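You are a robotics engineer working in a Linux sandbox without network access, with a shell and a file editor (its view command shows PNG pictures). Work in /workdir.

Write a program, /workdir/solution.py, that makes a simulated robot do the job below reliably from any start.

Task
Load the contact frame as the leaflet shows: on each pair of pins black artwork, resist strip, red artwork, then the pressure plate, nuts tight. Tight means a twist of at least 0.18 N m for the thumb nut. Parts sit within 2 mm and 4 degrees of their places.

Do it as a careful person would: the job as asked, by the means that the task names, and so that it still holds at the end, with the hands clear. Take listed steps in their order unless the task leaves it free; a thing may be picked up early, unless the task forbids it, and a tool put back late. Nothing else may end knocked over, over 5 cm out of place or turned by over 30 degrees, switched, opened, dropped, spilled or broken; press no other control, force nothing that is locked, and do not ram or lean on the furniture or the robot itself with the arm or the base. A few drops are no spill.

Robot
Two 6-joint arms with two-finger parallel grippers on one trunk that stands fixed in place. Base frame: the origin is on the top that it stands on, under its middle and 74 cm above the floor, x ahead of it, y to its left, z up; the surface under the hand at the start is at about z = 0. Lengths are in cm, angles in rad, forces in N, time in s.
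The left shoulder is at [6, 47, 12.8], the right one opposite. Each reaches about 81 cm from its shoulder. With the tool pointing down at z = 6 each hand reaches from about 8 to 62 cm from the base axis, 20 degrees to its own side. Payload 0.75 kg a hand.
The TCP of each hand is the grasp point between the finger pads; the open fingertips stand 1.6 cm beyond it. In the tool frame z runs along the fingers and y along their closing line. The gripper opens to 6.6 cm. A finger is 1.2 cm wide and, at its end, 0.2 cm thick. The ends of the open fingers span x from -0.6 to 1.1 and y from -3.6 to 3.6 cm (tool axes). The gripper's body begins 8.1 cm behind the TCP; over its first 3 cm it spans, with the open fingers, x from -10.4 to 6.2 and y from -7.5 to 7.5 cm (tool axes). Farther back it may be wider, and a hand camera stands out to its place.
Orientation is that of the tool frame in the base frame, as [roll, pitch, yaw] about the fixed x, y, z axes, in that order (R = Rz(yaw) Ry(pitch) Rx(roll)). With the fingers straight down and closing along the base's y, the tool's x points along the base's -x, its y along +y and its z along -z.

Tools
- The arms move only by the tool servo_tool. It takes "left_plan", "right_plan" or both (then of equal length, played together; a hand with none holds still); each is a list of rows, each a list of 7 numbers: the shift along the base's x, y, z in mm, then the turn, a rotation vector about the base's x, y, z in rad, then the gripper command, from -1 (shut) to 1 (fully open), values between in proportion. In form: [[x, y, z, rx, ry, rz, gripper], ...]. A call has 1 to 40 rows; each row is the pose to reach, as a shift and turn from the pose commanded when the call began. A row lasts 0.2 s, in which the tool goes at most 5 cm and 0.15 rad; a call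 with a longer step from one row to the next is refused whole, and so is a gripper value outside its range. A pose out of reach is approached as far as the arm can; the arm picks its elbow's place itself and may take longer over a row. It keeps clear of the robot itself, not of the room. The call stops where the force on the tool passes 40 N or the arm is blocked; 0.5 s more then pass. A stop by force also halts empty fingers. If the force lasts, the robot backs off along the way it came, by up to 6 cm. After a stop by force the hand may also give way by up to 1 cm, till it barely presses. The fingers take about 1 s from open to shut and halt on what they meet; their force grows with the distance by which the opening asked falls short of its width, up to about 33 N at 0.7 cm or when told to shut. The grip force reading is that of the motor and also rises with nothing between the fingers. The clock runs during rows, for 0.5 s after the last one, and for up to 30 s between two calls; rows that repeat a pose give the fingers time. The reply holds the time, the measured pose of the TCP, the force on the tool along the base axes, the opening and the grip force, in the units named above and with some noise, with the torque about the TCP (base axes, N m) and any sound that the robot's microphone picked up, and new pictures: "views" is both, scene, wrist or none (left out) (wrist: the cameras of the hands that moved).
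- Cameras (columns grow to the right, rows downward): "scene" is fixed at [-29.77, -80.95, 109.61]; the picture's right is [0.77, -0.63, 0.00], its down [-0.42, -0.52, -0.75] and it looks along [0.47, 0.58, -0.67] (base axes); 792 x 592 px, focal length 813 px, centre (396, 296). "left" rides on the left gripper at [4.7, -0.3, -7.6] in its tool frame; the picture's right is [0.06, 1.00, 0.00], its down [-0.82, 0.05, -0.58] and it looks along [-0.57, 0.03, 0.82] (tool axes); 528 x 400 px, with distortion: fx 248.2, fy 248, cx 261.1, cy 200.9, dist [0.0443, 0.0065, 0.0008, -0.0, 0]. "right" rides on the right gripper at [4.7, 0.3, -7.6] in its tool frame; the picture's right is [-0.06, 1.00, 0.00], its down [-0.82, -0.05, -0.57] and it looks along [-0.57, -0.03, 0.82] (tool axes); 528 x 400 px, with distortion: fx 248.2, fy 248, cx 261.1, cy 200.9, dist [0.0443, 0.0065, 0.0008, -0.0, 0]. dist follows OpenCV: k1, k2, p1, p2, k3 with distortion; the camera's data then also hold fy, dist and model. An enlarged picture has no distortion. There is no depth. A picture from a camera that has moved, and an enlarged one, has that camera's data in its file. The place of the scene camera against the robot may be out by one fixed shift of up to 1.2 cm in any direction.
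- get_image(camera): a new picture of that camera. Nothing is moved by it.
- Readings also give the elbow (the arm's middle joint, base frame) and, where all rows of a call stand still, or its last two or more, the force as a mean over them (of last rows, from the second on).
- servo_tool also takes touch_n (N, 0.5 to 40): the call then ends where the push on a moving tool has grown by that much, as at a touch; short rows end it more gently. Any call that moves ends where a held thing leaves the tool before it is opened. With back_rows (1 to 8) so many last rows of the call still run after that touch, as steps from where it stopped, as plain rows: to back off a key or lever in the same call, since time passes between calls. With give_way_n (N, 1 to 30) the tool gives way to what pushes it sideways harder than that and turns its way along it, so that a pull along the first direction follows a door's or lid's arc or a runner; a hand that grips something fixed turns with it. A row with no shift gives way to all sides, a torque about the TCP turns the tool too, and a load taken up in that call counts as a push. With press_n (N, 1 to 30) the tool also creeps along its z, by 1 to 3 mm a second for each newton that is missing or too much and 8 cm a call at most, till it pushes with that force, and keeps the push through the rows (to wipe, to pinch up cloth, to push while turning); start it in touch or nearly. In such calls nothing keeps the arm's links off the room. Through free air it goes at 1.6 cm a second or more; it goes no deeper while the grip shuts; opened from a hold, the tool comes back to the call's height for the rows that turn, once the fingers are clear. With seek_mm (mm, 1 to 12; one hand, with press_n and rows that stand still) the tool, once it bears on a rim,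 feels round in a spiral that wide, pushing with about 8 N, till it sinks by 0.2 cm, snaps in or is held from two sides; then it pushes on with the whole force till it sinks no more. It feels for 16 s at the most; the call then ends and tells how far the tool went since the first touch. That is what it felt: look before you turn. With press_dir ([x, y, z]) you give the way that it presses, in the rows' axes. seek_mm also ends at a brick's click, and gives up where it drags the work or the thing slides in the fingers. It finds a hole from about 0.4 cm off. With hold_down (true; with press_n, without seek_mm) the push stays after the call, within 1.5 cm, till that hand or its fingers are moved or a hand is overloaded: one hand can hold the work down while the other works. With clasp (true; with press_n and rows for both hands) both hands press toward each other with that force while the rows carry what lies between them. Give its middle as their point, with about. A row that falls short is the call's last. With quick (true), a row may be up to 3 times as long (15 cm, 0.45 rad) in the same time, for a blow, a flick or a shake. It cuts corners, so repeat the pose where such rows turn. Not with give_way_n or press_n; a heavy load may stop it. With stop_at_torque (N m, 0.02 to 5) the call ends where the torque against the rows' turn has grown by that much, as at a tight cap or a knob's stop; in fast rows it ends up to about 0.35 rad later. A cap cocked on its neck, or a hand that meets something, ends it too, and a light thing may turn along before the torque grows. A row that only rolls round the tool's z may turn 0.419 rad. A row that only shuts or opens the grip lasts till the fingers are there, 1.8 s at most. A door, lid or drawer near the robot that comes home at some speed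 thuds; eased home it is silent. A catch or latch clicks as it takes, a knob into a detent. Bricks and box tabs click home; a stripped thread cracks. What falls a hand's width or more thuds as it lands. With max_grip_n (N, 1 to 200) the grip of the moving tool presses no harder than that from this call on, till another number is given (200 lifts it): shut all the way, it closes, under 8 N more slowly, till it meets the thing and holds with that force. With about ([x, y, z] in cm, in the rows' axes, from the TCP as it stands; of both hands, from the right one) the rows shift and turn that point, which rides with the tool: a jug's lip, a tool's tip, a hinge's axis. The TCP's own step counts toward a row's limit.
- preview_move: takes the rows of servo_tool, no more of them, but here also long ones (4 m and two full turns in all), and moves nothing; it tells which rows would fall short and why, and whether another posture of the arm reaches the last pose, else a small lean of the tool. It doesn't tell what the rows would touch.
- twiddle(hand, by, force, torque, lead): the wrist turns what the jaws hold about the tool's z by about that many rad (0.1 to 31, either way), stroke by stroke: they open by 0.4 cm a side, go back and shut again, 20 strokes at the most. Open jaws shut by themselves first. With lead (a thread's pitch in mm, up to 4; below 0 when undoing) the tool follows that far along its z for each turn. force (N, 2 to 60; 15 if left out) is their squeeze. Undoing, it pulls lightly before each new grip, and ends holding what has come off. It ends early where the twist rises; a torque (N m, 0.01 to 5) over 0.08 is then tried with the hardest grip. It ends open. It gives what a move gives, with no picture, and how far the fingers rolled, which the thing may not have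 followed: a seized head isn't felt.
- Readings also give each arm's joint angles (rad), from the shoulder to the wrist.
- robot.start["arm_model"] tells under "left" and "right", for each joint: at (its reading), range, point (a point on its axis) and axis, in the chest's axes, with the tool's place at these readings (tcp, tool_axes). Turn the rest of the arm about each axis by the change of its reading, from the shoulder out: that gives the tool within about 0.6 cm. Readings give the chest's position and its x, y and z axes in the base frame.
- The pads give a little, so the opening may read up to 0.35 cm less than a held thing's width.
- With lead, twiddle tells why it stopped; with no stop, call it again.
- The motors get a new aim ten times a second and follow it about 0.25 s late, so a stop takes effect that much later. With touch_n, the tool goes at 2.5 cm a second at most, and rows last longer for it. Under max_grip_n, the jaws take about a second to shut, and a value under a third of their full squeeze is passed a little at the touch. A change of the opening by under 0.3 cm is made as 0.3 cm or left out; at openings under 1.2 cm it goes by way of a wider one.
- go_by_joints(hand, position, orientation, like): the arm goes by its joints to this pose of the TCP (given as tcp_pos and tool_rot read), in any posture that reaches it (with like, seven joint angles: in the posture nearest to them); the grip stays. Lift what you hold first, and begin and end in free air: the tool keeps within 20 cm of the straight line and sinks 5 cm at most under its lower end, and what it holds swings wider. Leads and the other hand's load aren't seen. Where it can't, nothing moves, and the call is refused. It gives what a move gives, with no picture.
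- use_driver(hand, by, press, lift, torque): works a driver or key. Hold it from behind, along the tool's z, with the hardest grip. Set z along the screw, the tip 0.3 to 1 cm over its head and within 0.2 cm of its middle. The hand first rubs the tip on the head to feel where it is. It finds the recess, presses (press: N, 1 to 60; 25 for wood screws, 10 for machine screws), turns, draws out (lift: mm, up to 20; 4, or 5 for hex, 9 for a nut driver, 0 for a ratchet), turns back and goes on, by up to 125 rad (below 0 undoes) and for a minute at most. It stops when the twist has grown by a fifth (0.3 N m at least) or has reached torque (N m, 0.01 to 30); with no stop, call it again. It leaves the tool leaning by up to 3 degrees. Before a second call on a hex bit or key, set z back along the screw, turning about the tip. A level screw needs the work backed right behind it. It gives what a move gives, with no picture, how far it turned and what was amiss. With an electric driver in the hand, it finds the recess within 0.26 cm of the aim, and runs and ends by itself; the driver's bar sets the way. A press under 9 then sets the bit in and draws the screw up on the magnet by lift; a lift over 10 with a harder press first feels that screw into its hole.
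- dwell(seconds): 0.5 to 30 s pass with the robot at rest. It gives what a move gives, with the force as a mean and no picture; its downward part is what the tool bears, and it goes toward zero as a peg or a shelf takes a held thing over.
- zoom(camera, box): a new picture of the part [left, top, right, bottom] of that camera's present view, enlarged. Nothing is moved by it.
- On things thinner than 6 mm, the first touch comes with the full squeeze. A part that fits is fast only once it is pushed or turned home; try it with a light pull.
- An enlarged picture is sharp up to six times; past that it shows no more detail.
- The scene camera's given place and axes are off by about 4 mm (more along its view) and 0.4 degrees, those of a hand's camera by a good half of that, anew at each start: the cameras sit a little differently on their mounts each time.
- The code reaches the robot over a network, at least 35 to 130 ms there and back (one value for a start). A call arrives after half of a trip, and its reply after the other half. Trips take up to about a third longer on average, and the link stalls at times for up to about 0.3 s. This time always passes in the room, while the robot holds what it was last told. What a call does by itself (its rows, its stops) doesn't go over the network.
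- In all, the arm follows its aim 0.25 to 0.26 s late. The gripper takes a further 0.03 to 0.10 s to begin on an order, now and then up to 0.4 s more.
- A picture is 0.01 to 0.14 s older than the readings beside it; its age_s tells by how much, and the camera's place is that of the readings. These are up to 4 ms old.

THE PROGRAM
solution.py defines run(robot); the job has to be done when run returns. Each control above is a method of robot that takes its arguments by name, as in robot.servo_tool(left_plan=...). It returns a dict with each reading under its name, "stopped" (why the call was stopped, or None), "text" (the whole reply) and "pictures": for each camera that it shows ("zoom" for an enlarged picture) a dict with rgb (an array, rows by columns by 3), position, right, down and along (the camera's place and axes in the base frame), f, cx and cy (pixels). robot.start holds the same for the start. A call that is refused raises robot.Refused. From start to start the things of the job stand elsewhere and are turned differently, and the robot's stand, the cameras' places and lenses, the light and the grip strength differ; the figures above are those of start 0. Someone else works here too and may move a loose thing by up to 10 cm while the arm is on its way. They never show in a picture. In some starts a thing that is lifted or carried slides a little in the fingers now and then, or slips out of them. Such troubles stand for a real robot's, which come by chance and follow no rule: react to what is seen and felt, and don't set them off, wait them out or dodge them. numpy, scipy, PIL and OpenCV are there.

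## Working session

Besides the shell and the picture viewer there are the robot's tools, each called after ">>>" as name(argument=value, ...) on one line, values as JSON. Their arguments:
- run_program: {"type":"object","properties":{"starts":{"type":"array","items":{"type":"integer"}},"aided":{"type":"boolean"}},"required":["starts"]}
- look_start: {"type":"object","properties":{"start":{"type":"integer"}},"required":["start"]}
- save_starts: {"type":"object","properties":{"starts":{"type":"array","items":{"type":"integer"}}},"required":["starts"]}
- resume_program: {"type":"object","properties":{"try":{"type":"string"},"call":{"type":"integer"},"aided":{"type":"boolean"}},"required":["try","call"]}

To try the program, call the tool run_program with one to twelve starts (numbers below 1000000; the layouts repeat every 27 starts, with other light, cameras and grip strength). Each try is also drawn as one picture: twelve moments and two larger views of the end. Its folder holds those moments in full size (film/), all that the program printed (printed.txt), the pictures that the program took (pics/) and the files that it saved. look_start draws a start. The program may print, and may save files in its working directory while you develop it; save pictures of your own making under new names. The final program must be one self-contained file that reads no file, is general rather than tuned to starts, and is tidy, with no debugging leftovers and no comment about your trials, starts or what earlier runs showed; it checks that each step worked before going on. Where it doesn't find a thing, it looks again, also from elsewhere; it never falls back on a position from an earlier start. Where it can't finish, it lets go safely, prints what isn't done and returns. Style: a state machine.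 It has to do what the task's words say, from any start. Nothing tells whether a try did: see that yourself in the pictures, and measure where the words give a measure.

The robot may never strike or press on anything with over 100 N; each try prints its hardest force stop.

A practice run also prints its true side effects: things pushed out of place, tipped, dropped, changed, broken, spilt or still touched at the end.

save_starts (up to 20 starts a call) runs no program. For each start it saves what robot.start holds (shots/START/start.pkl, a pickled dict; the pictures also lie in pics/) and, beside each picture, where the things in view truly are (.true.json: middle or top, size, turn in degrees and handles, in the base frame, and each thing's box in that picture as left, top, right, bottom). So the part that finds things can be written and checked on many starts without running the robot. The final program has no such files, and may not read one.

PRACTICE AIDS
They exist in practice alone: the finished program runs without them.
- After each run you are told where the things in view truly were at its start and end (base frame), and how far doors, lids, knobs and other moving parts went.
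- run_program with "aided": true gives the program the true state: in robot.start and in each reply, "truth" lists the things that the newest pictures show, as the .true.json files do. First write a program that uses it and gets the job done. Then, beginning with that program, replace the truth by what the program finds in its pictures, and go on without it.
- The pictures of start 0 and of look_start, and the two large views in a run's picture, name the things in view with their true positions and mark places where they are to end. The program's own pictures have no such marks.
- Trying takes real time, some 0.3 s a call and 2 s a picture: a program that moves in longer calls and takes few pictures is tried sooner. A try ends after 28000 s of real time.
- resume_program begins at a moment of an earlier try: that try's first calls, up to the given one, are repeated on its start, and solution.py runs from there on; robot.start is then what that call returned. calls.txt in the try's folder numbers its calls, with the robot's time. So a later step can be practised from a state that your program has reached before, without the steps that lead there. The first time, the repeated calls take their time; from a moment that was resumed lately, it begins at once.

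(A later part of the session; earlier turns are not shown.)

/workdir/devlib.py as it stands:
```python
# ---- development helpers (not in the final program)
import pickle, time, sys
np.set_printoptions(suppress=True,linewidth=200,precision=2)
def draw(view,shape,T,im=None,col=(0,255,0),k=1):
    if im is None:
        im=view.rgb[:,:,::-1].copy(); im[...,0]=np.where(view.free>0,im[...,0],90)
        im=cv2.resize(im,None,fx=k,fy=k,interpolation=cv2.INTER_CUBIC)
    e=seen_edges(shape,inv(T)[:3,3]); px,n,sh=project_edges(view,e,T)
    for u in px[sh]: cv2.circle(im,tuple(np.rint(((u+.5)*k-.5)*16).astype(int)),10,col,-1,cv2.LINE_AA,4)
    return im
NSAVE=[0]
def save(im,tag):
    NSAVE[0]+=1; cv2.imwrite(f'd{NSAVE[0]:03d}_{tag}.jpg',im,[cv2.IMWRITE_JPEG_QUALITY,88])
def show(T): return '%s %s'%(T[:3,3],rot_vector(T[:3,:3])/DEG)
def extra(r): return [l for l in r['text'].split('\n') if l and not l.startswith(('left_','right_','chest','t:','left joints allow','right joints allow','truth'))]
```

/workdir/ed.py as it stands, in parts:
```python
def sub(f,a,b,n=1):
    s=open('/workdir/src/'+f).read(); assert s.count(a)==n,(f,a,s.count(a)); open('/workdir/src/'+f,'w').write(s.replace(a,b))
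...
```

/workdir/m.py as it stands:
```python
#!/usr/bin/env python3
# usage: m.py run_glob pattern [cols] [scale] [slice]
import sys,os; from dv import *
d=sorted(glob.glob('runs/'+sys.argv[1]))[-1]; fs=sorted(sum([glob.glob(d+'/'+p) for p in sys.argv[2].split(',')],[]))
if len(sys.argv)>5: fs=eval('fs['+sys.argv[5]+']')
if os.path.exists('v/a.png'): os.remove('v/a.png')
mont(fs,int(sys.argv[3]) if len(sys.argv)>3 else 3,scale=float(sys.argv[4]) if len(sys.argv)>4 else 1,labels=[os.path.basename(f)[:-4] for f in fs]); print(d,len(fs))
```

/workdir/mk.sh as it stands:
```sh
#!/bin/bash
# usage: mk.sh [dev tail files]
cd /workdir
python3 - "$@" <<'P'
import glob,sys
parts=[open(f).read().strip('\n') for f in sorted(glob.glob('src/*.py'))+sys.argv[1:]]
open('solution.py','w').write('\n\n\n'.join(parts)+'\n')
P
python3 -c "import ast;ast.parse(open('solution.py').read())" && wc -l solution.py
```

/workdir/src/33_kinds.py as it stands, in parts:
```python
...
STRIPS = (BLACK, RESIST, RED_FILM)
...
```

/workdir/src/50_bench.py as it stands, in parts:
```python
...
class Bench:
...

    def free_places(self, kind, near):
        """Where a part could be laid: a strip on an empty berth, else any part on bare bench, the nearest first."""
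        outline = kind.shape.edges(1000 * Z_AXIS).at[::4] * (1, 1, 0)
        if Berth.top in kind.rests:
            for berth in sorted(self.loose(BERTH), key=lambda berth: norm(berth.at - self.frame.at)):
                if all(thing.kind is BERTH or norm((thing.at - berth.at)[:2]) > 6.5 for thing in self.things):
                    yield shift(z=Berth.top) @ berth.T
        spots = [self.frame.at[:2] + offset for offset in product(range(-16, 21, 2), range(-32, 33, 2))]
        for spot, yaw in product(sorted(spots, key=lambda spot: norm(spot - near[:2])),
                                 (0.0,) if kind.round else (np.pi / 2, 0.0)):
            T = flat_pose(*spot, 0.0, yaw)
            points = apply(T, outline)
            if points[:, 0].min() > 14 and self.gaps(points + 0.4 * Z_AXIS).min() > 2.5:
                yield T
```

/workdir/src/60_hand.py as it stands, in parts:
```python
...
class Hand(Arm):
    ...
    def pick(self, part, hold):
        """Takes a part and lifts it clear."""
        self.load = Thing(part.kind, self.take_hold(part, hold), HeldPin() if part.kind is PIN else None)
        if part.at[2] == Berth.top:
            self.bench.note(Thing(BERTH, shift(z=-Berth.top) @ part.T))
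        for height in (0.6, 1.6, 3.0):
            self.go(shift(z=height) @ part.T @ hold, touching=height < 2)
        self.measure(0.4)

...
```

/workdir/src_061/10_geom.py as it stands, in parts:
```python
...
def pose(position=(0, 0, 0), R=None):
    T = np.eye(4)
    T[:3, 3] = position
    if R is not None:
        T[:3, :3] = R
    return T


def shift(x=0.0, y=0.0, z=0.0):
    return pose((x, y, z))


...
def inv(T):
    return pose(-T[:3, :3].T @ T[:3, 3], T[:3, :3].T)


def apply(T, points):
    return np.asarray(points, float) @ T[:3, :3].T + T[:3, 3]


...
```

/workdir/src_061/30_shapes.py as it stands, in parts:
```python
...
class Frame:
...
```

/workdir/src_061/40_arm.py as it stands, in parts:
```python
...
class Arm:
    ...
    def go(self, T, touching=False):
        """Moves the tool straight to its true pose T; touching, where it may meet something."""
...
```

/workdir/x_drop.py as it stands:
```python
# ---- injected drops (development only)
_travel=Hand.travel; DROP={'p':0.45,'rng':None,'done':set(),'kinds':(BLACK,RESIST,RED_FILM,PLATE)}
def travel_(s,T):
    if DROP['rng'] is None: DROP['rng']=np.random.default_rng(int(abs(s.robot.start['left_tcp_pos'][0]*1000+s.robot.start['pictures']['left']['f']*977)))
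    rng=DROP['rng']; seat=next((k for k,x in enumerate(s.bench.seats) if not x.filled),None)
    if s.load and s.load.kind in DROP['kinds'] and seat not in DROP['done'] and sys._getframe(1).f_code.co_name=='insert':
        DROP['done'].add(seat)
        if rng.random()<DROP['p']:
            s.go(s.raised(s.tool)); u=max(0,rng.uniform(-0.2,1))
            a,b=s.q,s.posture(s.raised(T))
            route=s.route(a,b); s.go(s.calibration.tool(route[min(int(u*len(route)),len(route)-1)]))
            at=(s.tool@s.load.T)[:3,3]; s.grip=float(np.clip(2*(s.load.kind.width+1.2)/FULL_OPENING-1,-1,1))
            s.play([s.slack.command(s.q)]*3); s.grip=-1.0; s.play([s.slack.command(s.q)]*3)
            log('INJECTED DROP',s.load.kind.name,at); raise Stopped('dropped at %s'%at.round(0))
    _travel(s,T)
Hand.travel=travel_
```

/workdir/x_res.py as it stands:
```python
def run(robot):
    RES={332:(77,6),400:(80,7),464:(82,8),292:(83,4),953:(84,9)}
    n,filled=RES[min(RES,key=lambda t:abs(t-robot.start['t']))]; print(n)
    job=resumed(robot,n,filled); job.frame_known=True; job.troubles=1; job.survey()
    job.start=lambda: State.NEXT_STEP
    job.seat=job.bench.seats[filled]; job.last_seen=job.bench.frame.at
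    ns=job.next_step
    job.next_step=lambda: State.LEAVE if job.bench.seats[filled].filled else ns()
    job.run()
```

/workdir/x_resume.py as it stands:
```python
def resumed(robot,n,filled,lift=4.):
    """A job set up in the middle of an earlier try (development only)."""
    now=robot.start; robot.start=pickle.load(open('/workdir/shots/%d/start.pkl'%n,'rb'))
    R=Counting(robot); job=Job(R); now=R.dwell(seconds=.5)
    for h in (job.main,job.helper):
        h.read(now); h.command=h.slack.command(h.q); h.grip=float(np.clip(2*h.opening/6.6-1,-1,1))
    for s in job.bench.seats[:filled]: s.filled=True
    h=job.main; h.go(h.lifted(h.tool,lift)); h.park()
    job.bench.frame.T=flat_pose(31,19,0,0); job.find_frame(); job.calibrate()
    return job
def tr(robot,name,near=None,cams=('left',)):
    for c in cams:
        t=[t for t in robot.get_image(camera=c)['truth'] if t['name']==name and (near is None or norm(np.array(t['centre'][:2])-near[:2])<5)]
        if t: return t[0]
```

```bash
cd /workdir && grep -v preview runs/077_start84/log.txt | sed -n '/FIND_PART/,$p' | grep -vE "settle|^\[[0-9]+\]       go|cost.*lean(15|30|-5|-25)$" | cut -c1-190 | head -70; python3 m.py '077_start84' 'd*_Strip.jpg,d*_Frame.jpg' 4 0.75 '10:26'
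```

```text
[110] FIND_PART t=1153 left ('red artwork', (0, 5.0, 2.9)) 
[114] PICK t=1159 left ('red artwork', (0, 5.0, 2.9)) red artwork(32.6,18.1,0.00|1)
[114] SLIDE_OUT t=1159 left ('red artwork', (0, 5.0, 2.9)) red artwork(32.6,18.1,0.00|1)
[115]    first_allowed left n49 k0 cost0.6 tips[29.1 18.   2.3] head-90 lean0
[116]    set_fingers (0, 15.0) -> 4.76 tips[31.38 19.15 21.8 ]
[123] FIND_PART t=1169 left ('red artwork', (0, 5.0, 2.9)) 
[128]    things red artwork(32.0,13.8,1.40|0)
[132]    things red artwork(31.8,13.8,1.40|-0)
[136]    things red artwork(31.7,14.0,2.32|-0) red artwork(24.2,18.6,1.40|2)
[136] PICK t=1190 left ('red artwork', (0, 5.0, 2.9)) red artwork(24.2,18.6,1.40|2)
[137]    first_allowed left n3 k0 cost0.5 tips[22.2 18.5  1. ] head2 lean20
[140]    fit d011 Strip s0.79 v1.00 d18 [-0.   -0.01 -0.3 ] [-0.19  0.11 -0.21]
[143]    fit d012 Strip s0.70 v1.00 d11 [ 0.05 -0.02 -0.31] [-0.31 -0.16  0.13]
[145]    set_fingers (0, 15.0) -> 5.01 tips[21.96 18.41  1.  ]
[150]    fit d013 Strip s0.69 v0.91 d10 [ 0.16  0.02 -0.24] [0.44 0.3  0.34]
[150] PLACE t=1203 left ('red artwork', (0, 5.0, 2.9)) 
[151]    first_allowed left n2 k0 cost0.5 tips[29.5 24.1  3.5] head-1 lean20
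[155]    fit d014 Strip s0.84 v0.93 d10 [-0.18  0.02 -0.77] [ 2.33 17.82 -0.28]
[155]    fit d015 Frame s0.42 v0.23 d21 [ 0.01 -0.02  0.  ] [-0.01 -0.01 -0.03]
[155]    sight RAISED the contact frame is not seen at [31.7 19.   0. ]
[155] RECOVER t=1207 left ('red artwork', (0, 5.0, 2.9)) 
[155] TROUBLE the contact frame is not seen at [31.7 19.   0. ]
[156] FIND_FRAME t=1209 left ('red artwork', (0, 5.0, 2.9)) 
[208] PLACE t=1305 left ('red artwork', (0, 5.0, 2.9)) 
[209]    first_allowed left n2 k0 cost0.5 tips[29.5 24.1  3.6] head-1 lean2
[212]    fit d016 Strip s0.83 v0.92 d11 [ 0.11 -0.01  0.02] [-0.49  0.56 -0.17]
[212]    fit d017 Frame s0.48 v0.31 d21 [-0.03 -0.08  0.  ] [ 0.03  0.   -0.2 ]
[212]    sight RAISED the contact frame is not seen at [31.7 19.1  0. ]
[212] RECOVER t=1311 left ('red artwork', (0, 5.0, 2.9)) 
[212] TROUBLE the contact frame is not seen at [31.7 19.1  0. ]
[213] FIND_FRAME t=1312 left ('red artwork', (0, 5.0, 2.9)) 
[233] PLACE t=1343 left ('red artwork', (0, 5.0, 2.9)) 
[234]    first_allowed left n2 k0 cost0.4 tips[29.4 24.1  3.6] head-1 lean1
[237]    fit d018 Strip s0.84 v0.92 d11 [ 0.03  0.   -0.  ] [0.16 0.07 0.01]
[237]    fit d019 Frame s0.49 v0.32 d22 [-0.03 -0.04  0.02] [ 0.02 -0.   -0.31]
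[237]    sight RAISED the contact frame is not seen at [31.7 19.1  0. ]
[237] RECOVER t=1348 left ('red artwork', (0, 5.0, 2.9)) 
[237] TROUBLE the contact frame is not seen at [31.7 19.1  0. ]
[238] FIND_FRAME t=1350 left ('red artwork', (0, 5.0, 2.9)) 
[286] PLACE t=1441 left ('red artwork', (0, 5.0, 2.9)) 
[287]    first_allowed left n2 k0 cost1.0 tips[29.3 24.1  3.6] head-1 lean1
[290]    fit d020 Strip s0.84 v0.92 d11 [ 0.07 -0.   -0.01] [-0.13  0.13 -0.05]
[290]    fit d021 Frame s0.48 v0.31 d21 [ 0.03 -0.11  0.01] [ 0.02 -0.   -0.31]
[290]    sight RAISED the contact frame is not seen at [31.6 19.1  0. ]
[290] RECOVER t=1447 left ('red artwork', (0, 5.0, 2.9)) 
[290] TROUBLE the contact frame is not seen at [31.6 19.1  0. ]
[291] FIND_FRAME t=1448 left ('red artwork', (0, 5.0, 2.9)) 
[324] PLACE t=1506 left ('red artwork', (0, 5.0, 2.9)) 
[325]    first_allowed left n2 k0 cost1.4 tips[34.  24.1  3.6] head179 lean1
[328]    fit d022 Strip s0.76 v0.93 d11 [ 0.04 -0.   -0.08] [-0.11 -0.3   0.03]
[328]    fit d023 Frame s0.74 v0.31 d21 [ 0.02 -0.02 -0.  ] [ 0.01 -0.01  0.1 ]
[331]    fit d024 Strip s0.77 v0.93 d11 [-0.04 -0.    0.02] [ 0.   -0.07 -0.06]
[331]    fit d025 Frame s0.72 v0.06 d17 [ 0.02 -0.01 -0.02] [-0.    0.01 -0.01]
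[333]    dip 0.71 mark[[5.49, 5.13, 3.76], [-5.7, 5.14, 3.95]]
[335]    fit d026 Strip s0.75 v0.93 d11 [ 0.01 -0.    0.03] [-0.2   0.22 -0.03]
[337]    set_fingers (6.2, None) -> 6.22 tips[34.06 23.94  3.66]
[338] CHECK t=1519 left ('red artwork', (0, 5.0, 2.9)) 
[340]    fit d027 Strip s0.77 v1.00 d15 [ 0.05 -0.01 -0.12] [-0.07  0.64 -0.02]
[340] LEAVE t=1520 left ('red artwork', (0, 5.0, 2.9)) 
runs/077_start84 16
```

View /workdir/v/a.png

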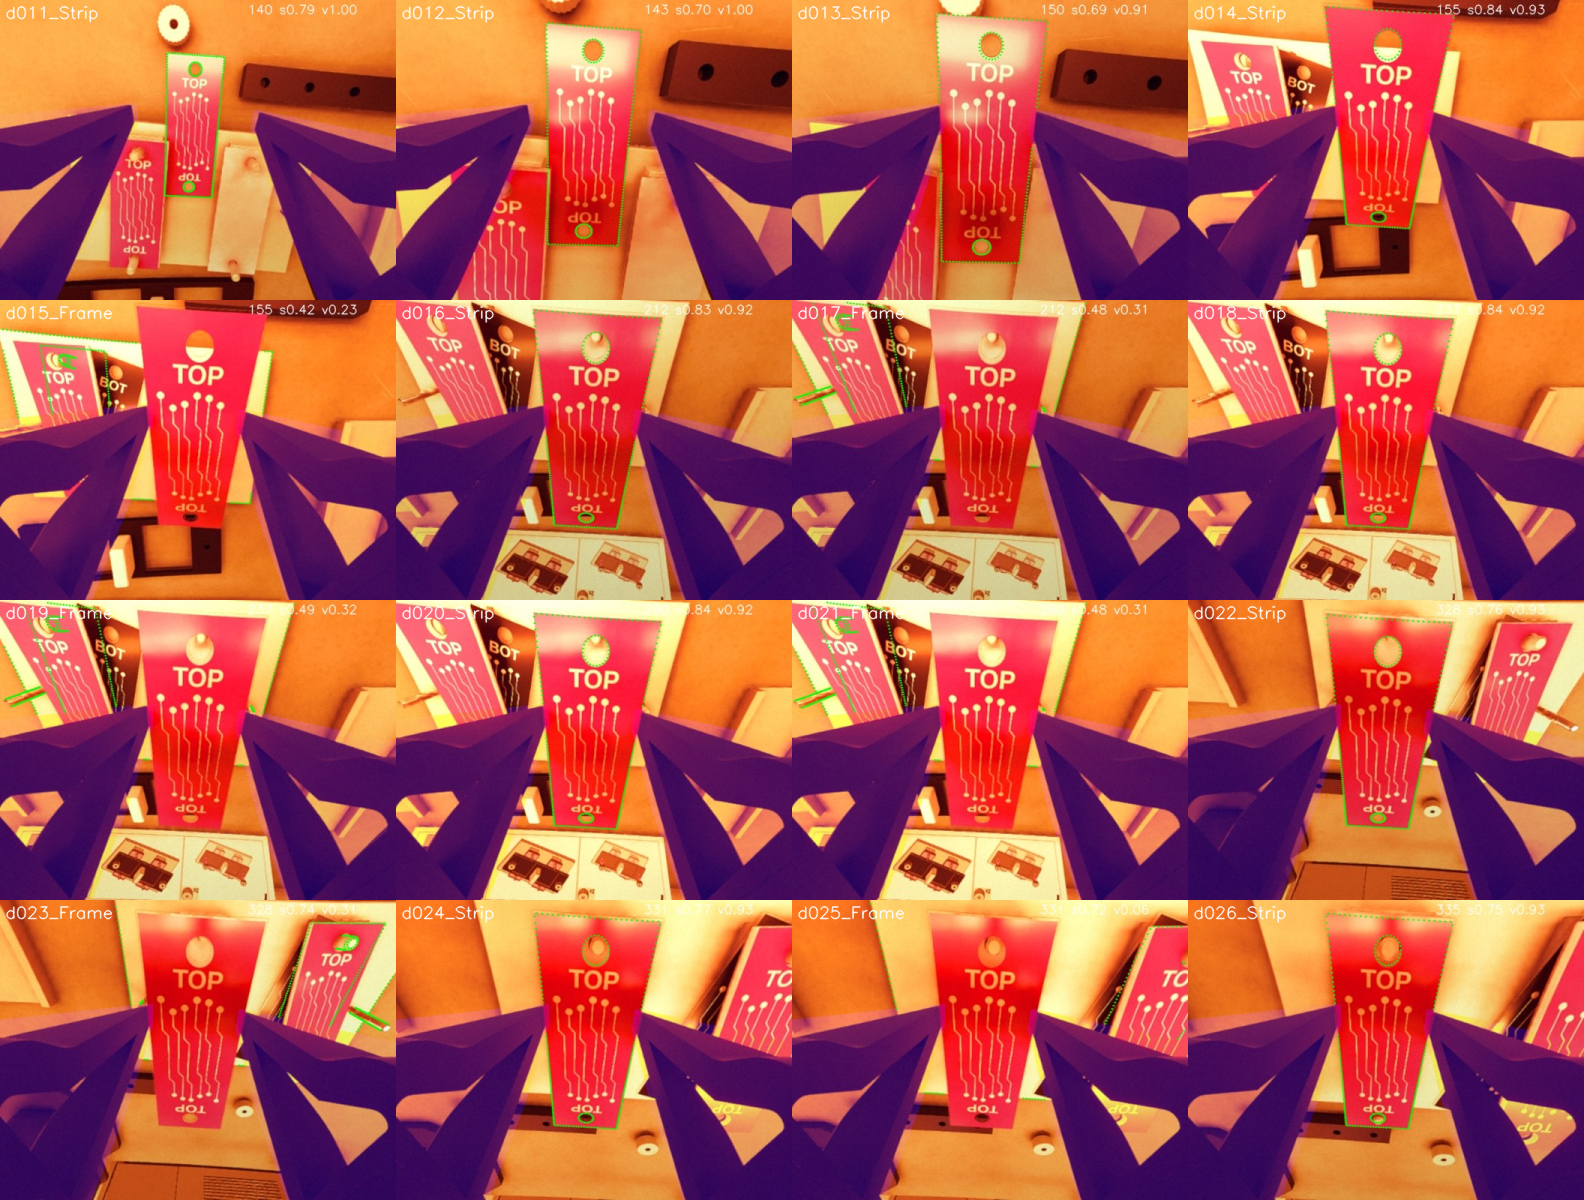

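```bash
cd /workdir && cat > /tmp/e.py <<'E'
from ed import *
sub('50_bench.py','''    def free_places(self, kind, near):''','''    def drawn_clear(self, part):
        """A part's pose; for a strip between the beds, drawn out from under the strips that overhang them."""
        x, y, z = apply(inv(self.frame.T), part.at)
        between_beds = part.kind in STRIPS and abs(x) < 14 and abs(y) < 2.5 and z < Frame.top - 0.6
        return pose((np.sign(x) * 14 - x) * between_beds * self.frame.T[:3, 0]) @ part.T

    def free_places(self, kind, near):''')
sub('60_hand.py','''            self.go(shift(z=height) @ part.T @ hold, touching=height < 2)
''','''            self.go(shift(z=height) @ self.bench.drawn_clear(part) @ hold, touching=height < 2)
''')
E
PYTHONPATH=. python3 /tmp/e.py; ./mk.sh devlib.py trace.py x_resume.py x_res.py
```

```text
2155 solution.py
```

>>> resume_program(try="061_start84", call=809, aided=true)

```text
start 84: the program ran to its end; ended at 1166 s after 142 calls; force stops 0; side effects: none; picture: runs/078_start84/film.png
truly, at the start (base frame, cm): register pin middle [18.5, 28.6, 2.1], turned 90.0 degrees; register pin middle [18.5, 24.6, 2.1], turned 90.0 degrees; bottom artwork middle [32.5, 43.4, 1.6], turned 2.0 degrees; resist strip middle [48.5, 44.1, 1.5], turned 2.0 degrees; top artwork middle [40.5, 43.8, 1.6], turned 2.0 degrees; bottom artwork middle [40.1, -6.0, 1.6], turned 5.0 degrees; resist strip middle [32.1, -6.7, 1.5], turned 5.0 degrees; top artwork middle [48.1, -5.3, 1.6], turned 5.0 degrees; pressure plate middle [46.4, 16.5, 1.7], turned -85.0 degrees; thumb nut middle [24.7, -15.3, 0.8], turned 8.0 degrees; thumb nut middle [14.9, 16.2, 0.8], turned -157.0 degrees; leaflet middle [59.9,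 -51.0, 13.3], turned -90.0 degrees; spacer sleeve middle [42.5, -33.0, 1.6], turned 90.0 degrees; spacer sleeve middle [36.5, -33.0, 1.6], turned 90.0 degrees; spacer sleeve middle [30.5, -33.0, 1.6], turned 90.0 degrees; bellows cup middle [42.5, -27.5, 2.0], turned -90.0 degrees
truly, at the end (base frame, cm): register pin middle [25.4, 14.0, 2.9], turned 78.0 degrees; register pin middle [25.4, 24.0, 2.9], turned 131.0 degrees; register pin middle [36.6, 24.0, 2.9], turned 128.0 degrees; bottom artwork middle [31.0, 14.0, 2.6], turned -90.0 degrees; resist strip middle [31.0, 24.0, 2.8], turned 90.0 degrees; top artwork middle [31.0, 14.0, 3.1], turned 90.0 degrees; resist strip middle [31.0, 14.0, 2.8], turned -90.0 degrees; top artwork middle [31.1, 24.0, 3.1], turned -90.0 degrees; pressure plate middle [46.4, 16.5, 1.7], turned -85.0 degrees; thumb nut middle [10.6, 16.1, 0.8], turned -159.0 degrees; artwork rest middle [40.5, 43.8, 0.7], turned -88.0 degrees; spacer sleeve middle [30.5, -33.0, 1.6], turned 90.0 degrees; spacer sleeve middle [36.5, -33.0, 1.6], turned 90.0 degrees; spacer sleeve middle [24.5, -33.0, 1.6], turned 90.0 degrees; spacer sleeve middle [42.5, -33.0, 1.6], turned 90.0 degrees; bellows cup middle [30.5, -27.5, 2.0], turned -90.0 degrees
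84
Not done: a pressure plate is not in its place; a thumb nut is not in its place.
```

```bash
cd /workdir && ./mk.sh devlib.py trace.py x_drop.py
```

```text
2146 solution.py
```

>>> run_program(starts=[85,86,87,88,89,90,91,92], aided=true)

```text
start 85: the program ran to its end; ended at 1177 s after 906 calls; force stops 0; side effects: none; picture: runs/079_start85/film.png
truly, at the start (base frame, cm): register pin middle [20.2, 48.8, 2.1], turned 103.0 degrees; register pin middle [21.1, 44.9, 2.1], turned 103.0 degrees; register pin middle [21.9, 41.0, 2.1], turned 103.0 degrees; register pin middle [22.8, 37.1, 2.1], turned 103.0 degrees; bottom artwork middle [35.9, 40.6, 1.6], turned 10.0 degrees; resist strip middle [51.7, 43.4, 1.5], turned 10.0 degrees; top artwork middle [43.8, 42.0, 1.6], turned 10.0 degrees; bottom artwork middle [41.1, -4.9, 1.6], turned 2.0 degrees; resist strip middle [33.1, -5.2, 1.5], turned 2.0 degrees; top artwork middle [49.1, -4.5, 1.6], turned 2.0 degrees; pressure plate middle [47.5, 18.6, 1.7], turned -86.0 degrees; thumb nut middle [17.3, 12.4, 0.8], turned 166.0 degrees; thumb nut middle [26.2, -16.1, 0.8], turned 107.0 degrees; leaflet middle [59.9, -51.0, 13.3], turned -90.0 degrees; spacer sleeve middle [42.5, -33.0, 1.6], turned 90.0 degrees; spacer sleeve middle [36.5, -33.0, 1.6], turned 90.0 degrees
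truly, at the end (base frame, cm): register pin middle [25.4, 14.0, 2.9], turned 40.0 degrees; register pin middle [36.6, 14.0, 2.9], turned 56.0 degrees; register pin middle [25.4, 24.0, 2.9], turned 79.0 degrees; register pin middle [36.6, 24.0, 2.9], turned 141.0 degrees; bottom artwork middle [30.9, 24.0, 2.5], turned 91.0 degrees; resist strip middle [30.9, 24.0, 2.8], turned -89.0 degrees; top artwork middle [30.9, 24.0, 3.0], turned 91.0 degrees; resist strip middle [31.1, 13.9, 2.8], turned -90.0 degrees; top artwork middle [31.0, 13.9, 3.0], turned -90.0 degrees; pressure plate middle [31.0, 18.9, 4.9], turned 90.0 degrees; thumb nut middle [31.0, 9.0, 4.8], turned -113.0 degrees; thumb nut middle [31.0, 29.0, 4.8], turned -135.0 degrees; register pin holder middle [21.2, 43.0, 0.7], turned -77.0 degrees; artwork rest middle [43.8, 42.0, 0.7], turned -80.0 degrees; spacer sleeve middle [30.5, -33.0, 1.6], turned 90.0 degrees; spacer sleeve middle [36.5, -33.0, 1.6], turned 90.0 degrees
PLACE: dropped at [43. 20.  9.]
Not done: a thumb nut was felt to hold only 0.17 N m.
cpu 61 [np.float64(0.25), np.float64(0.17)]

start 86: the program ran to its end; ended at 1230 s after 1020 calls; force stops 0; side effects: none; picture: runs/079_start86/film.png
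truly, at the start (base frame, cm): register pin middle [14.8, 35.0, 2.1], turned 60.0 degrees; register pin middle [12.8, 31.5, 2.1], turned 60.0 degrees; register pin middle [10.7, 28.1, 2.1], turned 60.0 degrees; register pin middle [8.7, 24.6, 2.1], turned 60.0 degrees; bottom artwork middle [40.6, 40.1, 1.6], turned -3.0 degrees; resist strip middle [56.6, 39.4, 1.5], turned -3.0 degrees; top artwork middle [48.6, 39.8, 1.6], turned -3.0 degrees; bottom artwork middle [35.4, -4.0, 1.6], turned -13.0 degrees; resist strip middle [27.6, -2.3, 1.5], turned -13.0 degrees; top artwork middle [43.2, -5.8, 1.6], turned -13.0 degrees; pressure plate middle [46.1, 17.1, 1.7], turned -85.0 degrees; thumb nut middle [19.1, -8.7, 0.8], turned -65.0 degrees; thumb nut middle [18.5, 17.3, 0.8], turned -60.0 degrees; leaflet middle [59.9, -51.0, 13.3], turned -90.0 degrees; spacer sleeve middle [42.5, -33.0, 1.6], turned 90.0 degrees; spacer sleeve middle [36.5, -33.0, 1.6], turned 90.0 degrees
truly, at the end (base frame, cm): register pin middle [25.4, 14.0, 2.9], turned 56.0 degrees; register pin middle [36.6, 14.0, 2.9], turned 79.0 degrees; register pin middle [25.4, 24.0, 2.9], turned 34.0 degrees; register pin middle [36.6, 24.0, 2.9], turned 56.0 degrees; bottom artwork middle [31.0, 24.1, 2.5], turned 90.0 degrees; resist strip middle [31.0, 24.1, 2.8], turned -90.0 degrees; top artwork middle [30.9, 24.1, 3.0], turned 90.0 degrees; resist strip middle [31.1, 14.1, 2.8], turned -90.0 degrees; top artwork middle [31.1, 14.0, 3.0], turned -90.0 degrees; pressure plate middle [30.9, 19.0, 4.9], turned 90.0 degrees; thumb nut middle [31.0, 29.0, 4.8], turned 138.0 degrees; thumb nut middle [31.0, 9.0, 4.8], turned -58.0 degrees; spacer sleeve middle [30.5, -33.0, 1.6], turned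 90.0 degrees; spacer sleeve middle [36.5, -33.0, 1.6], turned 90.0 degrees; spacer sleeve middle [24.5, -33.0, 1.6], turned 90.0 degrees; spacer sleeve middle [42.5, -33.0, 1.6], turned 90.0 degrees
PLACE: dropped at [48. 37. 10.]
The contact frame is loaded and its nuts are tight.
cpu 54 [np.float64(0.32), np.float64(0.25)]

start 87: the program ran to its end; ended at 1377 s after 1038 calls; force stops 0; side effects: none; picture: runs/079_start87/film.png
truly, at the start (base frame, cm): register pin middle [17.0, 37.3, 2.1], turned 99.0 degrees; register pin middle [17.6, 33.4, 2.1], turned 99.0 degrees; register pin middle [18.2, 29.4, 2.1], turned 99.0 degrees; register pin middle [18.8, 25.4, 2.1], turned 99.0 degrees; bottom artwork middle [33.4, 41.2, 1.6], turned 8.0 degrees; resist strip middle [49.2, 43.3, 1.5], turned 8.0 degrees; top artwork middle [41.3, 42.3, 1.6], turned 8.0 degrees; bottom artwork middle [42.9, -4.7, 1.6], turned -9.0 degrees; resist strip middle [35.0, -3.4, 1.5], turned -9.0 degrees; top artwork middle [50.8, -6.0, 1.6], turned -9.0 degrees; pressure plate middle [47.3, 19.4, 1.7], turned -83.0 degrees; thumb nut middle [19.7, -2.2, 0.8], turned 83.0 degrees; thumb nut middle [36.5, -15.8, 0.8], turned 133.0 degrees; leaflet middle [59.9, -51.0, 13.3], turned -90.0 degrees; spacer sleeve middle [42.5, -33.0, 1.6], turned 90.0 degrees; spacer sleeve middle [36.5, -33.0, 1.6], turned 90.0 degrees
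truly, at the end (base frame, cm): register pin middle [25.4, 14.0, 2.9], turned 79.0 degrees; register pin middle [36.6, 14.0, 2.9], turned 136.0 degrees; register pin middle [25.4, 24.0, 2.9], turned 135.0 degrees; register pin middle [36.6, 24.0, 2.9], turned 146.0 degrees; bottom artwork middle [31.0, 24.0, 2.5], turned -90.0 degrees; resist strip middle [31.0, 24.0, 2.8], turned -90.0 degrees; top artwork middle [31.0, 24.0, 3.0], turned 90.0 degrees; bottom artwork middle [31.0, 13.9, 2.6], turned -90.0 degrees; resist strip middle [31.1, 13.9, 2.8], turned -90.0 degrees; top artwork middle [31.0, 13.9, 3.0], turned 90.0 degrees; pressure plate middle [31.1, 18.9, 4.9], turned 90.0 degrees; thumb nut middle [31.0, 9.0, 4.8], turned 90.0 degrees; thumb nut middle [31.0, 29.0, 4.8], turned 88.0 degrees; artwork rest middle [41.3, 42.3, 0.7], turned -82.0 degrees; spacer sleeve middle [30.5, -33.0, 1.6], turned 90.0 degrees; spacer sleeve middle [36.5, -33.0, 1.6], turned 90.0 degrees
PLACE: dropped at [39.  3. 10.]
PLACE: dropped at [34. 36. 10.]
PLACE: dropped at [37. 29. 10.]
PLACE: dropped at [38. 19. 10.]
The contact frame is loaded and its nuts are tight.
cpu 77 [np.float64(0.3), np.float64(0.3)]

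start 88: the program ran to its end; ended at 1113 s after 929 calls; force stops 0; side effects: none; picture: runs/079_start88/film.png
truly, at the start (base frame, cm): register pin middle [23.6, 50.7, 2.1], turned 87.0 degrees; register pin middle [23.4, 46.7, 2.1], turned 87.0 degrees; register pin middle [23.2, 42.7, 2.1], turned 87.0 degrees; register pin middle [23.0, 38.7, 2.1], turned 87.0 degrees; bottom artwork middle [32.6, 40.2, 1.6], turned 8.0 degrees; resist strip middle [48.4, 42.5, 1.5], turned 8.0 degrees; top artwork middle [40.5, 41.4, 1.6], turned 8.0 degrees; bottom artwork middle [35.6, -8.5, 1.6], turned 4.0 degrees; resist strip middle [27.6, -9.0, 1.5], turned 4.0 degrees; top artwork middle [43.6, -8.0, 1.6], turned 4.0 degrees; pressure plate middle [11.9, 24.1, 1.7], turned 81.0 degrees; thumb nut middle [46.3, 22.3, 0.8], turned -134.0 degrees; thumb nut middle [20.1, 0.4, 0.8], turned -176.0 degrees; leaflet middle [59.9, -51.0, 13.3], turned -90.0 degrees; spacer sleeve middle [42.5, -33.0, 1.6], turned 90.0 degrees; spacer sleeve middle [36.5, -33.0, 1.6], turned 90.0 degrees
truly, at the end (base frame, cm): register pin middle [25.4, 24.0, 2.9], turned 12.0 degrees; register pin middle [25.4, 14.0, 2.9], turned 34.0 degrees; register pin middle [36.6, 14.0, 2.9], turned 56.0 degrees; register pin middle [36.6, 24.0, 2.9], turned 79.0 degrees; bottom artwork middle [31.0, 24.0, 2.5], turned -90.0 degrees; resist strip middle [31.1, 24.0, 2.8], turned 90.0 degrees; top artwork middle [31.1, 24.0, 3.0], turned 90.0 degrees; bottom artwork middle [31.0, 14.1, 2.6], turned -90.0 degrees; resist strip middle [31.0, 14.1, 2.8], turned -90.0 degrees; top artwork middle [31.0, 14.0, 3.0], turned -90.0 degrees; pressure plate middle [31.0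, 19.0, 4.9], turned 90.0 degrees; thumb nut middle [31.0, 29.0, 4.8], turned 119.0 degrees; thumb nut middle [31.0, 9.0, 4.8], turned -173.0 degrees; register pin holder middle [23.2, 44.5, 0.7], turned -93.0 degrees; artwork rest middle [40.5, 41.4, 0.7], turned -82.0 degrees; spacer sleeve middle [30.5, -33.0, 1.6], turned 90.0 degrees
PLACE: dropped at [35. -8. 10.]
PLACE: dropped at [38. 39. 10.]
PLACE: dropped at [14. 23.  8.]
The contact frame is loaded and its nuts are tight.
cpu 66 [np.float64(0.34), np.float64(0.3)]

start 89: the program ran to its end; ended at 1317 s after 1035 calls; force stops 0; side effects: none; picture: runs/079_start89/film.png
truly, at the start (base frame, cm): register pin middle [18.6, 39.1, 2.1], turned 58.0 degrees; register pin middle [16.5, 35.7, 2.1], turned 58.0 degrees; register pin middle [14.4, 32.3, 2.1], turned 58.0 degrees; register pin middle [12.3, 28.9, 2.1], turned 58.0 degrees; bottom artwork middle [41.8, 41.5, 1.6], turned -1.0 degrees; resist strip middle [57.8, 41.3, 1.5], turned -1.0 degrees; top artwork middle [49.8, 41.4, 1.6], turned -1.0 degrees; bottom artwork middle [40.5, -4.5, 1.6], turned 0.0 degrees; resist strip middle [32.5, -4.5, 1.5], turned 0.0 degrees; top artwork middle [48.5, -4.5, 1.6], turned 0.0 degrees; pressure plate middle [48.1, 20.4, 1.7], turned -89.0 degrees; thumb nut middle [14.7, 11.4, 0.8], turned -53.0 degrees; thumb nut middle [40.5, -14.8, 0.8], turned -136.0 degrees; leaflet middle [59.9, -51.0, 13.3], turned -90.0 degrees; spacer sleeve middle [42.5, -33.0, 1.6], turned 90.0 degrees; spacer sleeve middle [36.5, -33.0, 1.6], turned 90.0 degrees
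truly, at the end (base frame, cm): register pin middle [25.4, 14.0, 2.9], turned 34.0 degrees; register pin middle [36.6, 14.0, 2.9], turned 44.0 degrees; register pin middle [25.4, 24.0, 2.9], turned 56.0 degrees; register pin middle [36.6, 24.0, 2.9], turned 56.0 degrees; bottom artwork middle [31.0, 24.0, 2.5], turned -90.0 degrees; resist strip middle [31.0, 24.0, 2.8], turned 90.0 degrees; top artwork middle [30.9, 24.1, 3.0], turned 90.0 degrees; bottom artwork middle [31.0, 14.0, 2.6], turned -90.0 degrees; resist strip middle [31.1, 14.0, 2.8], turned -90.0 degrees; top artwork middle [31.0, 14.0, 3.0], turned -90.0 degrees; pressure plate middle [30.9, 19.0, 4.9], turned 90.0 degrees; thumb nut middle [31.0, 9.0, 4.8], turned -63.0 degrees; thumb nut middle [31.0, 29.0, 4.8], turned 156.0 degrees; spacer sleeve middle [30.5, -33.0, 1.6], turned 90.0 degrees; spacer sleeve middle [36.5, -33.0, 1.6], turned 90.0 degrees; spacer sleeve middle [24.5, -33.0, 1.6], turned 90.0 degrees
PLACE: dropped at [37. 33. 10.]
PLACE: the left hand stopped: stopped in row 6 (left hand): the held thing left the tool; the commanded pose is now the measured one
PICK: the left hand stopped: stopped in row 1 (left hand): the held thing left the tool; the commanded pose is now the measured one
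PLACE: dropped at [35. 27. 11.]
PICK: the left hand is held off [38.7 31.2  1.7]
The contact frame is loaded and its nuts are tight.
cpu 73 [np.float64(0.44), np.float64(0.35)]

start 90: the program ran to its end; ended at 1280 s after 970 calls; force stops 0; side effects: none; picture: runs/079_start90/film.png
truly, at the start (base frame, cm): register pin middle [25.0, 50.9, 2.1], turned 77.0 degrees; register pin middle [24.1, 47.0, 2.1], turned 77.0 degrees; register pin middle [23.2, 43.1, 2.1], turned 77.0 degrees; register pin middle [22.3, 39.2, 2.1], turned 77.0 degrees; bottom artwork middle [34.3, 44.6, 1.6], turned 5.0 degrees; resist strip middle [50.3, 45.9, 1.5], turned 5.0 degrees; top artwork middle [42.3, 45.2, 1.6], turned 5.0 degrees; bottom artwork middle [45.5, -7.5, 1.6], turned -10.0 degrees; resist strip middle [37.7, -6.1, 1.5], turned -10.0 degrees; top artwork middle [53.4, -8.9, 1.6], turned -10.0 degrees; pressure plate middle [47.8, 19.6, 1.7], turned -90.0 degrees; thumb nut middle [13.8, 15.2, 0.8], turned 44.0 degrees; thumb nut middle [24.5, -0.1, 0.8], turned -151.0 degrees; leaflet middle [59.9, -51.0, 13.3], turned -90.0 degrees; spacer sleeve middle [42.5, -33.0, 1.6], turned 90.0 degrees; spacer sleeve middle [36.5, -33.0, 1.6], turned 90.0 degrees
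truly, at the end (base frame, cm): register pin middle [36.6, 24.0, 2.9], turned 30.0 degrees; register pin middle [36.6, 14.0, 2.9], turned 34.0 degrees; register pin middle [25.4, 14.0, 2.9], turned -11.0 degrees; register pin middle [25.4, 24.0, 2.9], turned 58.0 degrees; bottom artwork middle [31.1, 24.0, 2.5], turned 90.0 degrees; resist strip middle [31.0, 24.0, 2.8], turned -90.0 degrees; top artwork middle [31.1, 24.0, 3.0], turned 90.0 degrees; resist strip middle [31.0, 14.0, 2.8], turned -90.0 degrees; top artwork middle [31.0, 13.9, 3.0], turned -90.0 degrees; pressure plate middle [31.0, 18.9, 4.9], turned 90.0 degrees; thumb nut middle [31.0, 29.0, 4.8], turned -59.0 degrees; thumb nut middle [31.0, 9.0, 4.8], turned -131.0 degrees; artwork rest middle [42.3, 45.2, 0.7], turned -85.0 degrees; register pin holder middle [23.5, 44.9, 0.7], turned -102.0 degrees; spacer sleeve middle [36.5, -33.0, 1.6], turned 90.0 degrees; spacer sleeve middle [30.5, -33.0, 1.6], turned 90.0 degrees
The contact frame is loaded and its nuts are tight.
cpu 59 [np.float64(0.36), np.float64(0.38)]

start 91: the program ran to its end; ended at 822 s after 686 calls; force stops 10, the hardest at 57 N; side effects: none; picture: runs/079_start91/film.png
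truly, at the start (base frame, cm): register pin middle [17.9, 40.8, 2.1], turned 76.0 degrees; register pin middle [16.9, 37.0, 2.1], turned 76.0 degrees; register pin middle [16.0, 33.1, 2.1], turned 76.0 degrees; register pin middle [15.0, 29.2, 2.1], turned 76.0 degrees; bottom artwork middle [32.2, 42.5, 1.6], turned 6.0 degrees; resist strip middle [48.1, 44.1, 1.5], turned 6.0 degrees; top artwork middle [40.2, 43.3, 1.6], turned 6.0 degrees; bottom artwork middle [38.3, -4.4, 1.6], turned -10.0 degrees; resist strip middle [30.4, -2.9, 1.5], turned -10.0 degrees; top artwork middle [46.2, -5.8, 1.6], turned -10.0 degrees; pressure plate middle [46.5, 19.7, 1.7], turned -96.0 degrees; thumb nut middle [10.0, 16.2, 0.8], turned -85.0 degrees; thumb nut middle [19.5, -12.2, 0.8], turned -151.0 degrees; leaflet middle [59.9, -51.0, 13.3], turned -90.0 degrees; spacer sleeve middle [42.5, -33.0, 1.6], turned 90.0 degrees; spacer sleeve middle [36.5, -33.0, 1.6], turned 90.0 degrees
truly, at the end (base frame, cm): register pin middle [25.4, 14.0, 2.9], turned 39.0 degrees; register pin middle [36.6, 14.0, 2.9], turned 79.0 degrees; register pin middle [25.4, 23.9, 2.9], turned 80.0 degrees; register pin middle [36.6, 24.0, 2.9], turned 102.0 degrees; bottom artwork middle [30.9, 24.0, 2.6], turned -89.0 degrees; resist strip middle [23.8, 27.6, 2.3], turned 78.0 degrees; top artwork middle [40.2, 43.3, 1.6], turned 6.0 degrees; bottom artwork middle [31.0, 13.9, 2.6], turned 90.0 degrees; resist strip middle [31.1, 13.9, 2.8], turned -90.0 degrees; top artwork middle [46.2, -5.9, 1.6], turned -10.0 degrees; pressure plate middle [46.5, 19.7, 1.7], turned -96.0 degrees; thumb nut middle [10.0, 16.2, 0.8], turned -85.0 degrees; thumb nut middle [19.5, -12.2, 0.8],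 turned -151.0 degrees; artwork rest middle [40.2, 43.3, 0.7], turned -84.0 degrees; spacer sleeve middle [30.5, -33.0, 1.6], turned 90.0 degrees; spacer sleeve middle [36.5, -33.0, 1.6], turned 90.0 degrees
PLACE: dropped at [32.  8. 10.]
SLIDE_OUT: the left hand cannot reach [46.4  2.8  1.5]
PICK: the left hand is held off [33.4  2.9  2.1]
PLACE: dropped at [31. 24. 11.]
CHECK: the resist strip is not in its place
PICK: the left hand stopped: stopped in row 1 (left hand): the force on the tool passed its limit at 48 N (the readings are from after the stop); the commanded pose is now the measured one
PICK: the left hand stopped: stopped in row 1 (left hand): the force on the tool passed its limit at 45 N (the readings are from after the stop); the commanded pose is now the measured one
PICK: the left hand stopped: stopped in row 1 (left hand): the force on the tool passed its limit at 40 N (the readings are from after the stop); the commanded pose is now the measured one
PICK: the left hand stopped: stopped in row 1 (left hand): the force on the tool passed its limit at 52 N (the readings are from after the stop); the commanded pose is now the measured one
PICK: the left hand stopped: stopped in row 1 (left hand): the force on the tool passed its limit at 47 N (the readings are from after the stop); the commanded pose is now the measured one
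PICK: the left hand stopped: stopped in row 1 (left hand): the force on the tool passed its limit at 51 N (the readings are from after the stop); the commanded pose is now the measured one
PICK: the left hand stopped: stopped in row 1 (left hand): the force on the tool passed its limit at 57 N (the readings are from after the stop); the commanded pose is now the measured one
PICK: the left hand stopped: stopped in row 1 (left hand): the force on the tool passed its limit at 43 N (the readings are from after the stop); the commanded pose is now the measured one
PICK: the left hand stopped: stopped in row 1 (left hand): the force on the tool passed its limit at 46 N (the readings are from after the stop); the commanded pose is now the measured one
PICK: the left hand stopped: stopped in row 1 (left hand): the force on the tool passed its limit at 50 N (the readings are from after the stop); the commanded pose is now the measured one
Not done: a resist strip is not in its place; a red artwork is not in its place; a pressure plate is not in its place; a thumb nut is not in its place.
cpu 140 [0.0, 0.0]

start 92: the program ran to its end; ended at 930 s after 732 calls; force stops 6, the hardest at 51 N; side effects: none; picture: runs/079_start92/film.png
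truly, at the start (base frame, cm): register pin middle [23.2, 46.8, 2.1], turned 70.0 degrees; register pin middle [21.8, 43.1, 2.1], turned 70.0 degrees; register pin middle [20.5, 39.3, 2.1], turned 70.0 degrees; register pin middle [19.1, 35.5, 2.1], turned 70.0 degrees; bottom artwork middle [31.9, 42.0, 1.6], turned -5.0 degrees; resist strip middle [47.9, 40.6, 1.5], turned -5.0 degrees; top artwork middle [39.9, 41.3, 1.6], turned -5.0 degrees; bottom artwork middle [35.1, -3.2, 1.6], turned -9.0 degrees; resist strip middle [27.2, -1.9, 1.5], turned -9.0 degrees; top artwork middle [42.9, -4.5, 1.6], turned -9.0 degrees; pressure plate middle [46.7, 18.3, 1.7], turned -93.0 degrees; thumb nut middle [25.9, -13.4, 0.8], turned 24.0 degrees; thumb nut middle [15.8, 9.2, 0.8], turned 46.0 degrees; artwork rest middle [35.1, -3.2, 0.7], turned -99.0 degrees; contact frame base middle [31.0, 19.0, 2.7], turned -90.0 degrees; artwork rest middle [39.9, 41.3, 0.7], turned -95.0 degrees
truly, at the end (base frame, cm): register pin middle [25.4, 24.0, 2.9], turned 33.0 degrees; register pin middle [25.4, 14.0, 2.9], turned 34.0 degrees; register pin middle [36.6, 14.0, 2.9], turned 56.0 degrees; register pin middle [36.6, 24.0, 2.9], turned 92.0 degrees; bottom artwork middle [31.0, 24.0, 2.6], turned 90.0 degrees; resist strip middle [37.1, 33.8, 0.1], turned 84.0 degrees; top artwork middle [42.1, 40.1, 1.6], turned -22.0 degrees; resist strip middle [31.1, 14.0, 2.8], turned -90.0 degrees; top artwork middle [43.4, -4.6, 1.6], turned -9.0 degrees; pressure plate middle [46.7, 18.2, 1.7], turned -93.0 degrees; thumb nut middle [25.9, -13.4, 0.8], turned 24.0 degrees; thumb nut middle [15.8, 9.2, 0.8], turned 46.0 degrees; artwork rest middle [40.0, 43.2, 0.7], turned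 -101.0 degrees; register pin holder middle [21.1, 41.3, 0.7], turned -109.0 degrees; spacer sleeve middle [30.5, -33.0, 1.6], turned 90.0 degrees; spacer sleeve middle [36.5, -33.0, 1.6], turned 90.0 degrees
PLACE: dropped at [32. 41.  9.]
PLACE: dropped at [35. 28. 11.]
PICK: the left hand stopped: stopped in row 1 (left hand): the force on the tool passed its limit at 40 N (the readings are from after the stop); the commanded pose is now the measured one
PICK: the left hand stopped: stopped in row 1 (left hand): the force on the tool passed its limit at 40 N (the readings are from after the stop); the commanded pose is now the measured one
PICK: the left hand stopped: stopped in row 1 (left hand): the force on the tool passed its limit at 48 N (the readings are from after the stop); the commanded pose is now the measured one
PICK: the left hand is held off [40.7 32.2  1.8]
PICK: the left hand is held off [38.5 33.   1.8]
PICK: the left hand is held off [42.3 31.7  1.8]
PICK: the left hand is held off [37.6 34.   1.4]
PICK: the left hand is held off [37.5 34.1  1.4]
PICK: the left hand is held off [37.6 34.1  1.4]
PICK: the left hand stopped: stopped in row 1 (left hand): the force on the tool passed its limit at 40 N (the readings are from after the stop); the commanded pose is now the measured one
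PICK: the left hand stopped: stopped in row 1 (left hand): the force on the tool passed its limit at 44 N (the readings are from after the stop); the commanded pose is now the measured one
PICK: the left hand stopped: stopped in row 1 (left hand): the force on the tool passed its limit at 51 N (the readings are from after the stop); the commanded pose is now the measured one
PICK: the left hand is held off [37.6 34.   1.4]
PICK: the left hand is held off [37.6 34.   1.4]
PICK: the left hand is held off [37.6 34.   1.4]
PICK: the left hand is held off [37.6 34.   1.4]
Not done: a resist strip is not in its place; a red artwork is not in its place; a pressure plate is not in its place; a thumb nut is not in its place.
cpu 108 [0.0, 0.0]
```

```bash
cd /workdir && grep -v preview runs/079_start85/log.txt | grep -E "SCREW|tighten|roll|knurl" | tail -75 | awk '/knurl/{k=$4" "$6; next} {print $0, k; k=""}' | cut -c1-130 | tail -48; cat tw.py
```

```text
[748]    roll 2.55 q6 2.57 tw 0.12 open 2.44 [31.31 30.02  4.44] truth 
[750]    roll 2.47 q6 2.49 tw 0.26 open 2.44 [31.33 29.99  4.41] truth 
[752]    roll 2.39 q6 2.42 tw 0.30 open 2.44 [31.32 29.98  4.4 ] truth 
[754]    roll 2.32 q6 2.35 tw 0.34 open 2.44 [31.33 29.96  4.41] truth 
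[756]    roll 2.24 q6 2.28 tw 0.34 open 2.44 [31.33 29.94  4.39] truth 
[758]    roll 2.18 q6 2.22 tw 0.35 open 2.44 [31.34 29.9   4.4 ] truth 
[760]    roll 2.11 q6 2.14 tw 0.28 open 2.46 [31.31 29.84  4.39] truth 
[762]    roll 2.04 q6 2.07 tw 0.23 open 2.48 [31.28 29.75  4.37] truth 
[763]    tighten 0.3545885000472348 truth 
[765] SCREW t=1035 left   
[787]    roll 2.55 q6 2.56 tw 0.04 open 2.44 [31.3   9.86  4.64] truth 
[789]    roll 2.46 q6 2.46 tw 0.02 open 2.44 [31.3   9.86  4.61] truth 
[791]    roll 2.36 q6 2.37 tw 0.01 open 2.44 [31.29  9.85  4.61] truth 
[792]    tighten None truth 
[793]    roll -2.65 q6 -1.95 tw -0.18 open 2.44 [31.39  9.96  4.46] 
[807]    roll 2.56 q6 2.58 tw 0.27 open 2.44 [31.31  9.78  4.75] truth 
[809]    roll 2.48 q6 2.50 tw 0.23 open 2.44 [31.29  9.77  4.74] truth 
[811]    roll 2.40 q6 2.42 tw 0.30 open 2.44 [31.28  9.76  4.73] truth 
[813]    roll 2.32 q6 2.34 tw 0.22 open 2.46 [31.25  9.72  4.72] truth 
[815]    roll 2.23 q6 2.26 tw 0.21 open 2.46 [31.19  9.64  4.7 ] truth 
[817]    roll 2.15 q6 2.17 tw 0.14 open 2.40 [31.1   9.57  4.71] truth 
[819]    roll 2.06 q6 2.09 tw 0.20 open 2.38 [31.    9.5   4.69] truth 
[820]    tighten 0.30466514605380446 truth 
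[822] SCREW t=1103 left   
[841]    roll 2.55 q6 2.57 tw 0.18 open 2.48 [31.33 29.94  4.57] truth 
[843]    roll 2.46 q6 2.48 tw 0.12 open 2.48 [31.33 29.94  4.5 ] truth 
[845]    roll 2.37 q6 2.38 tw 0.07 open 2.46 [31.33 29.95  4.52] truth 
[847]    roll 2.28 q6 2.29 tw 0.05 open 2.44 [31.32 29.94  4.44] truth 
[848]    tighten 0.17635121309600685 truth 
[859]    roll 2.56 q6 2.58 tw 0.22 open 2.48 [31.3  29.97  4.43] truth 
[861]    roll 2.48 q6 2.50 tw 0.20 open 2.48 [31.31 29.99  4.39] truth 
[863]    roll 2.40 q6 2.42 tw 0.13 open 2.48 [31.31 29.98  4.35] truth 
[865]    roll 2.31 q6 2.33 tw 0.14 open 2.44 [31.32 29.99  4.37] truth 
[866]    tighten 0.22138460182680403 truth 
[877]    roll 2.53 q6 2.54 tw 0.17 open 2.48 [31.25 30.09  4.29] truth 
[879]    roll 2.44 q6 2.45 tw 0.12 open 2.48 [31.25 30.1   4.24] truth 
[881]    roll 2.34 q6 2.35 tw 0.11 open 2.46 [31.29 30.11  4.27] truth 
[883]    roll 2.25 q6 2.27 tw 0.12 open 2.44 [31.3  30.1   4.22] truth 
[884]    tighten 0.1684610781973882 truth 
import sys,re,glob
for r in sys.argv[1:]:
  for f in sorted(glob.glob(f'runs/{r}_start*/log.txt')):
    out=[];cur=[]
    for l in open(f):
        m=re.search(r'roll .* tw (\S+) open (\S+) \[\s*(\S+)\s+(\S+)\s+([\d.]+)',l)
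        if m: cur.append([float(m[1]),float(m[2]),float(m[5]),None])
        m=re.search(r'knurl \S+ truth (\S+)',l)
        if m and cur and m[1] not in('[]','None'): cur[-1][3]=float(m[1])
        if 'set_fingers (0' in l: cur=[]
        m=re.search(r'tighten (\d\S*)',l)
        if m:
            y=[c[3] for c in cur if c[3] is not None]
            d=sum((b-a+180)%360-180 for a,b in zip(y,y[1:]))
            out.append('%.2f n%d z%.2f>%.2f d%.0f'%(float(m[1]),len(cur),cur[0][2],cur[-1][2],d))
    print(f.split('/')[1],' | '.join(out))
```

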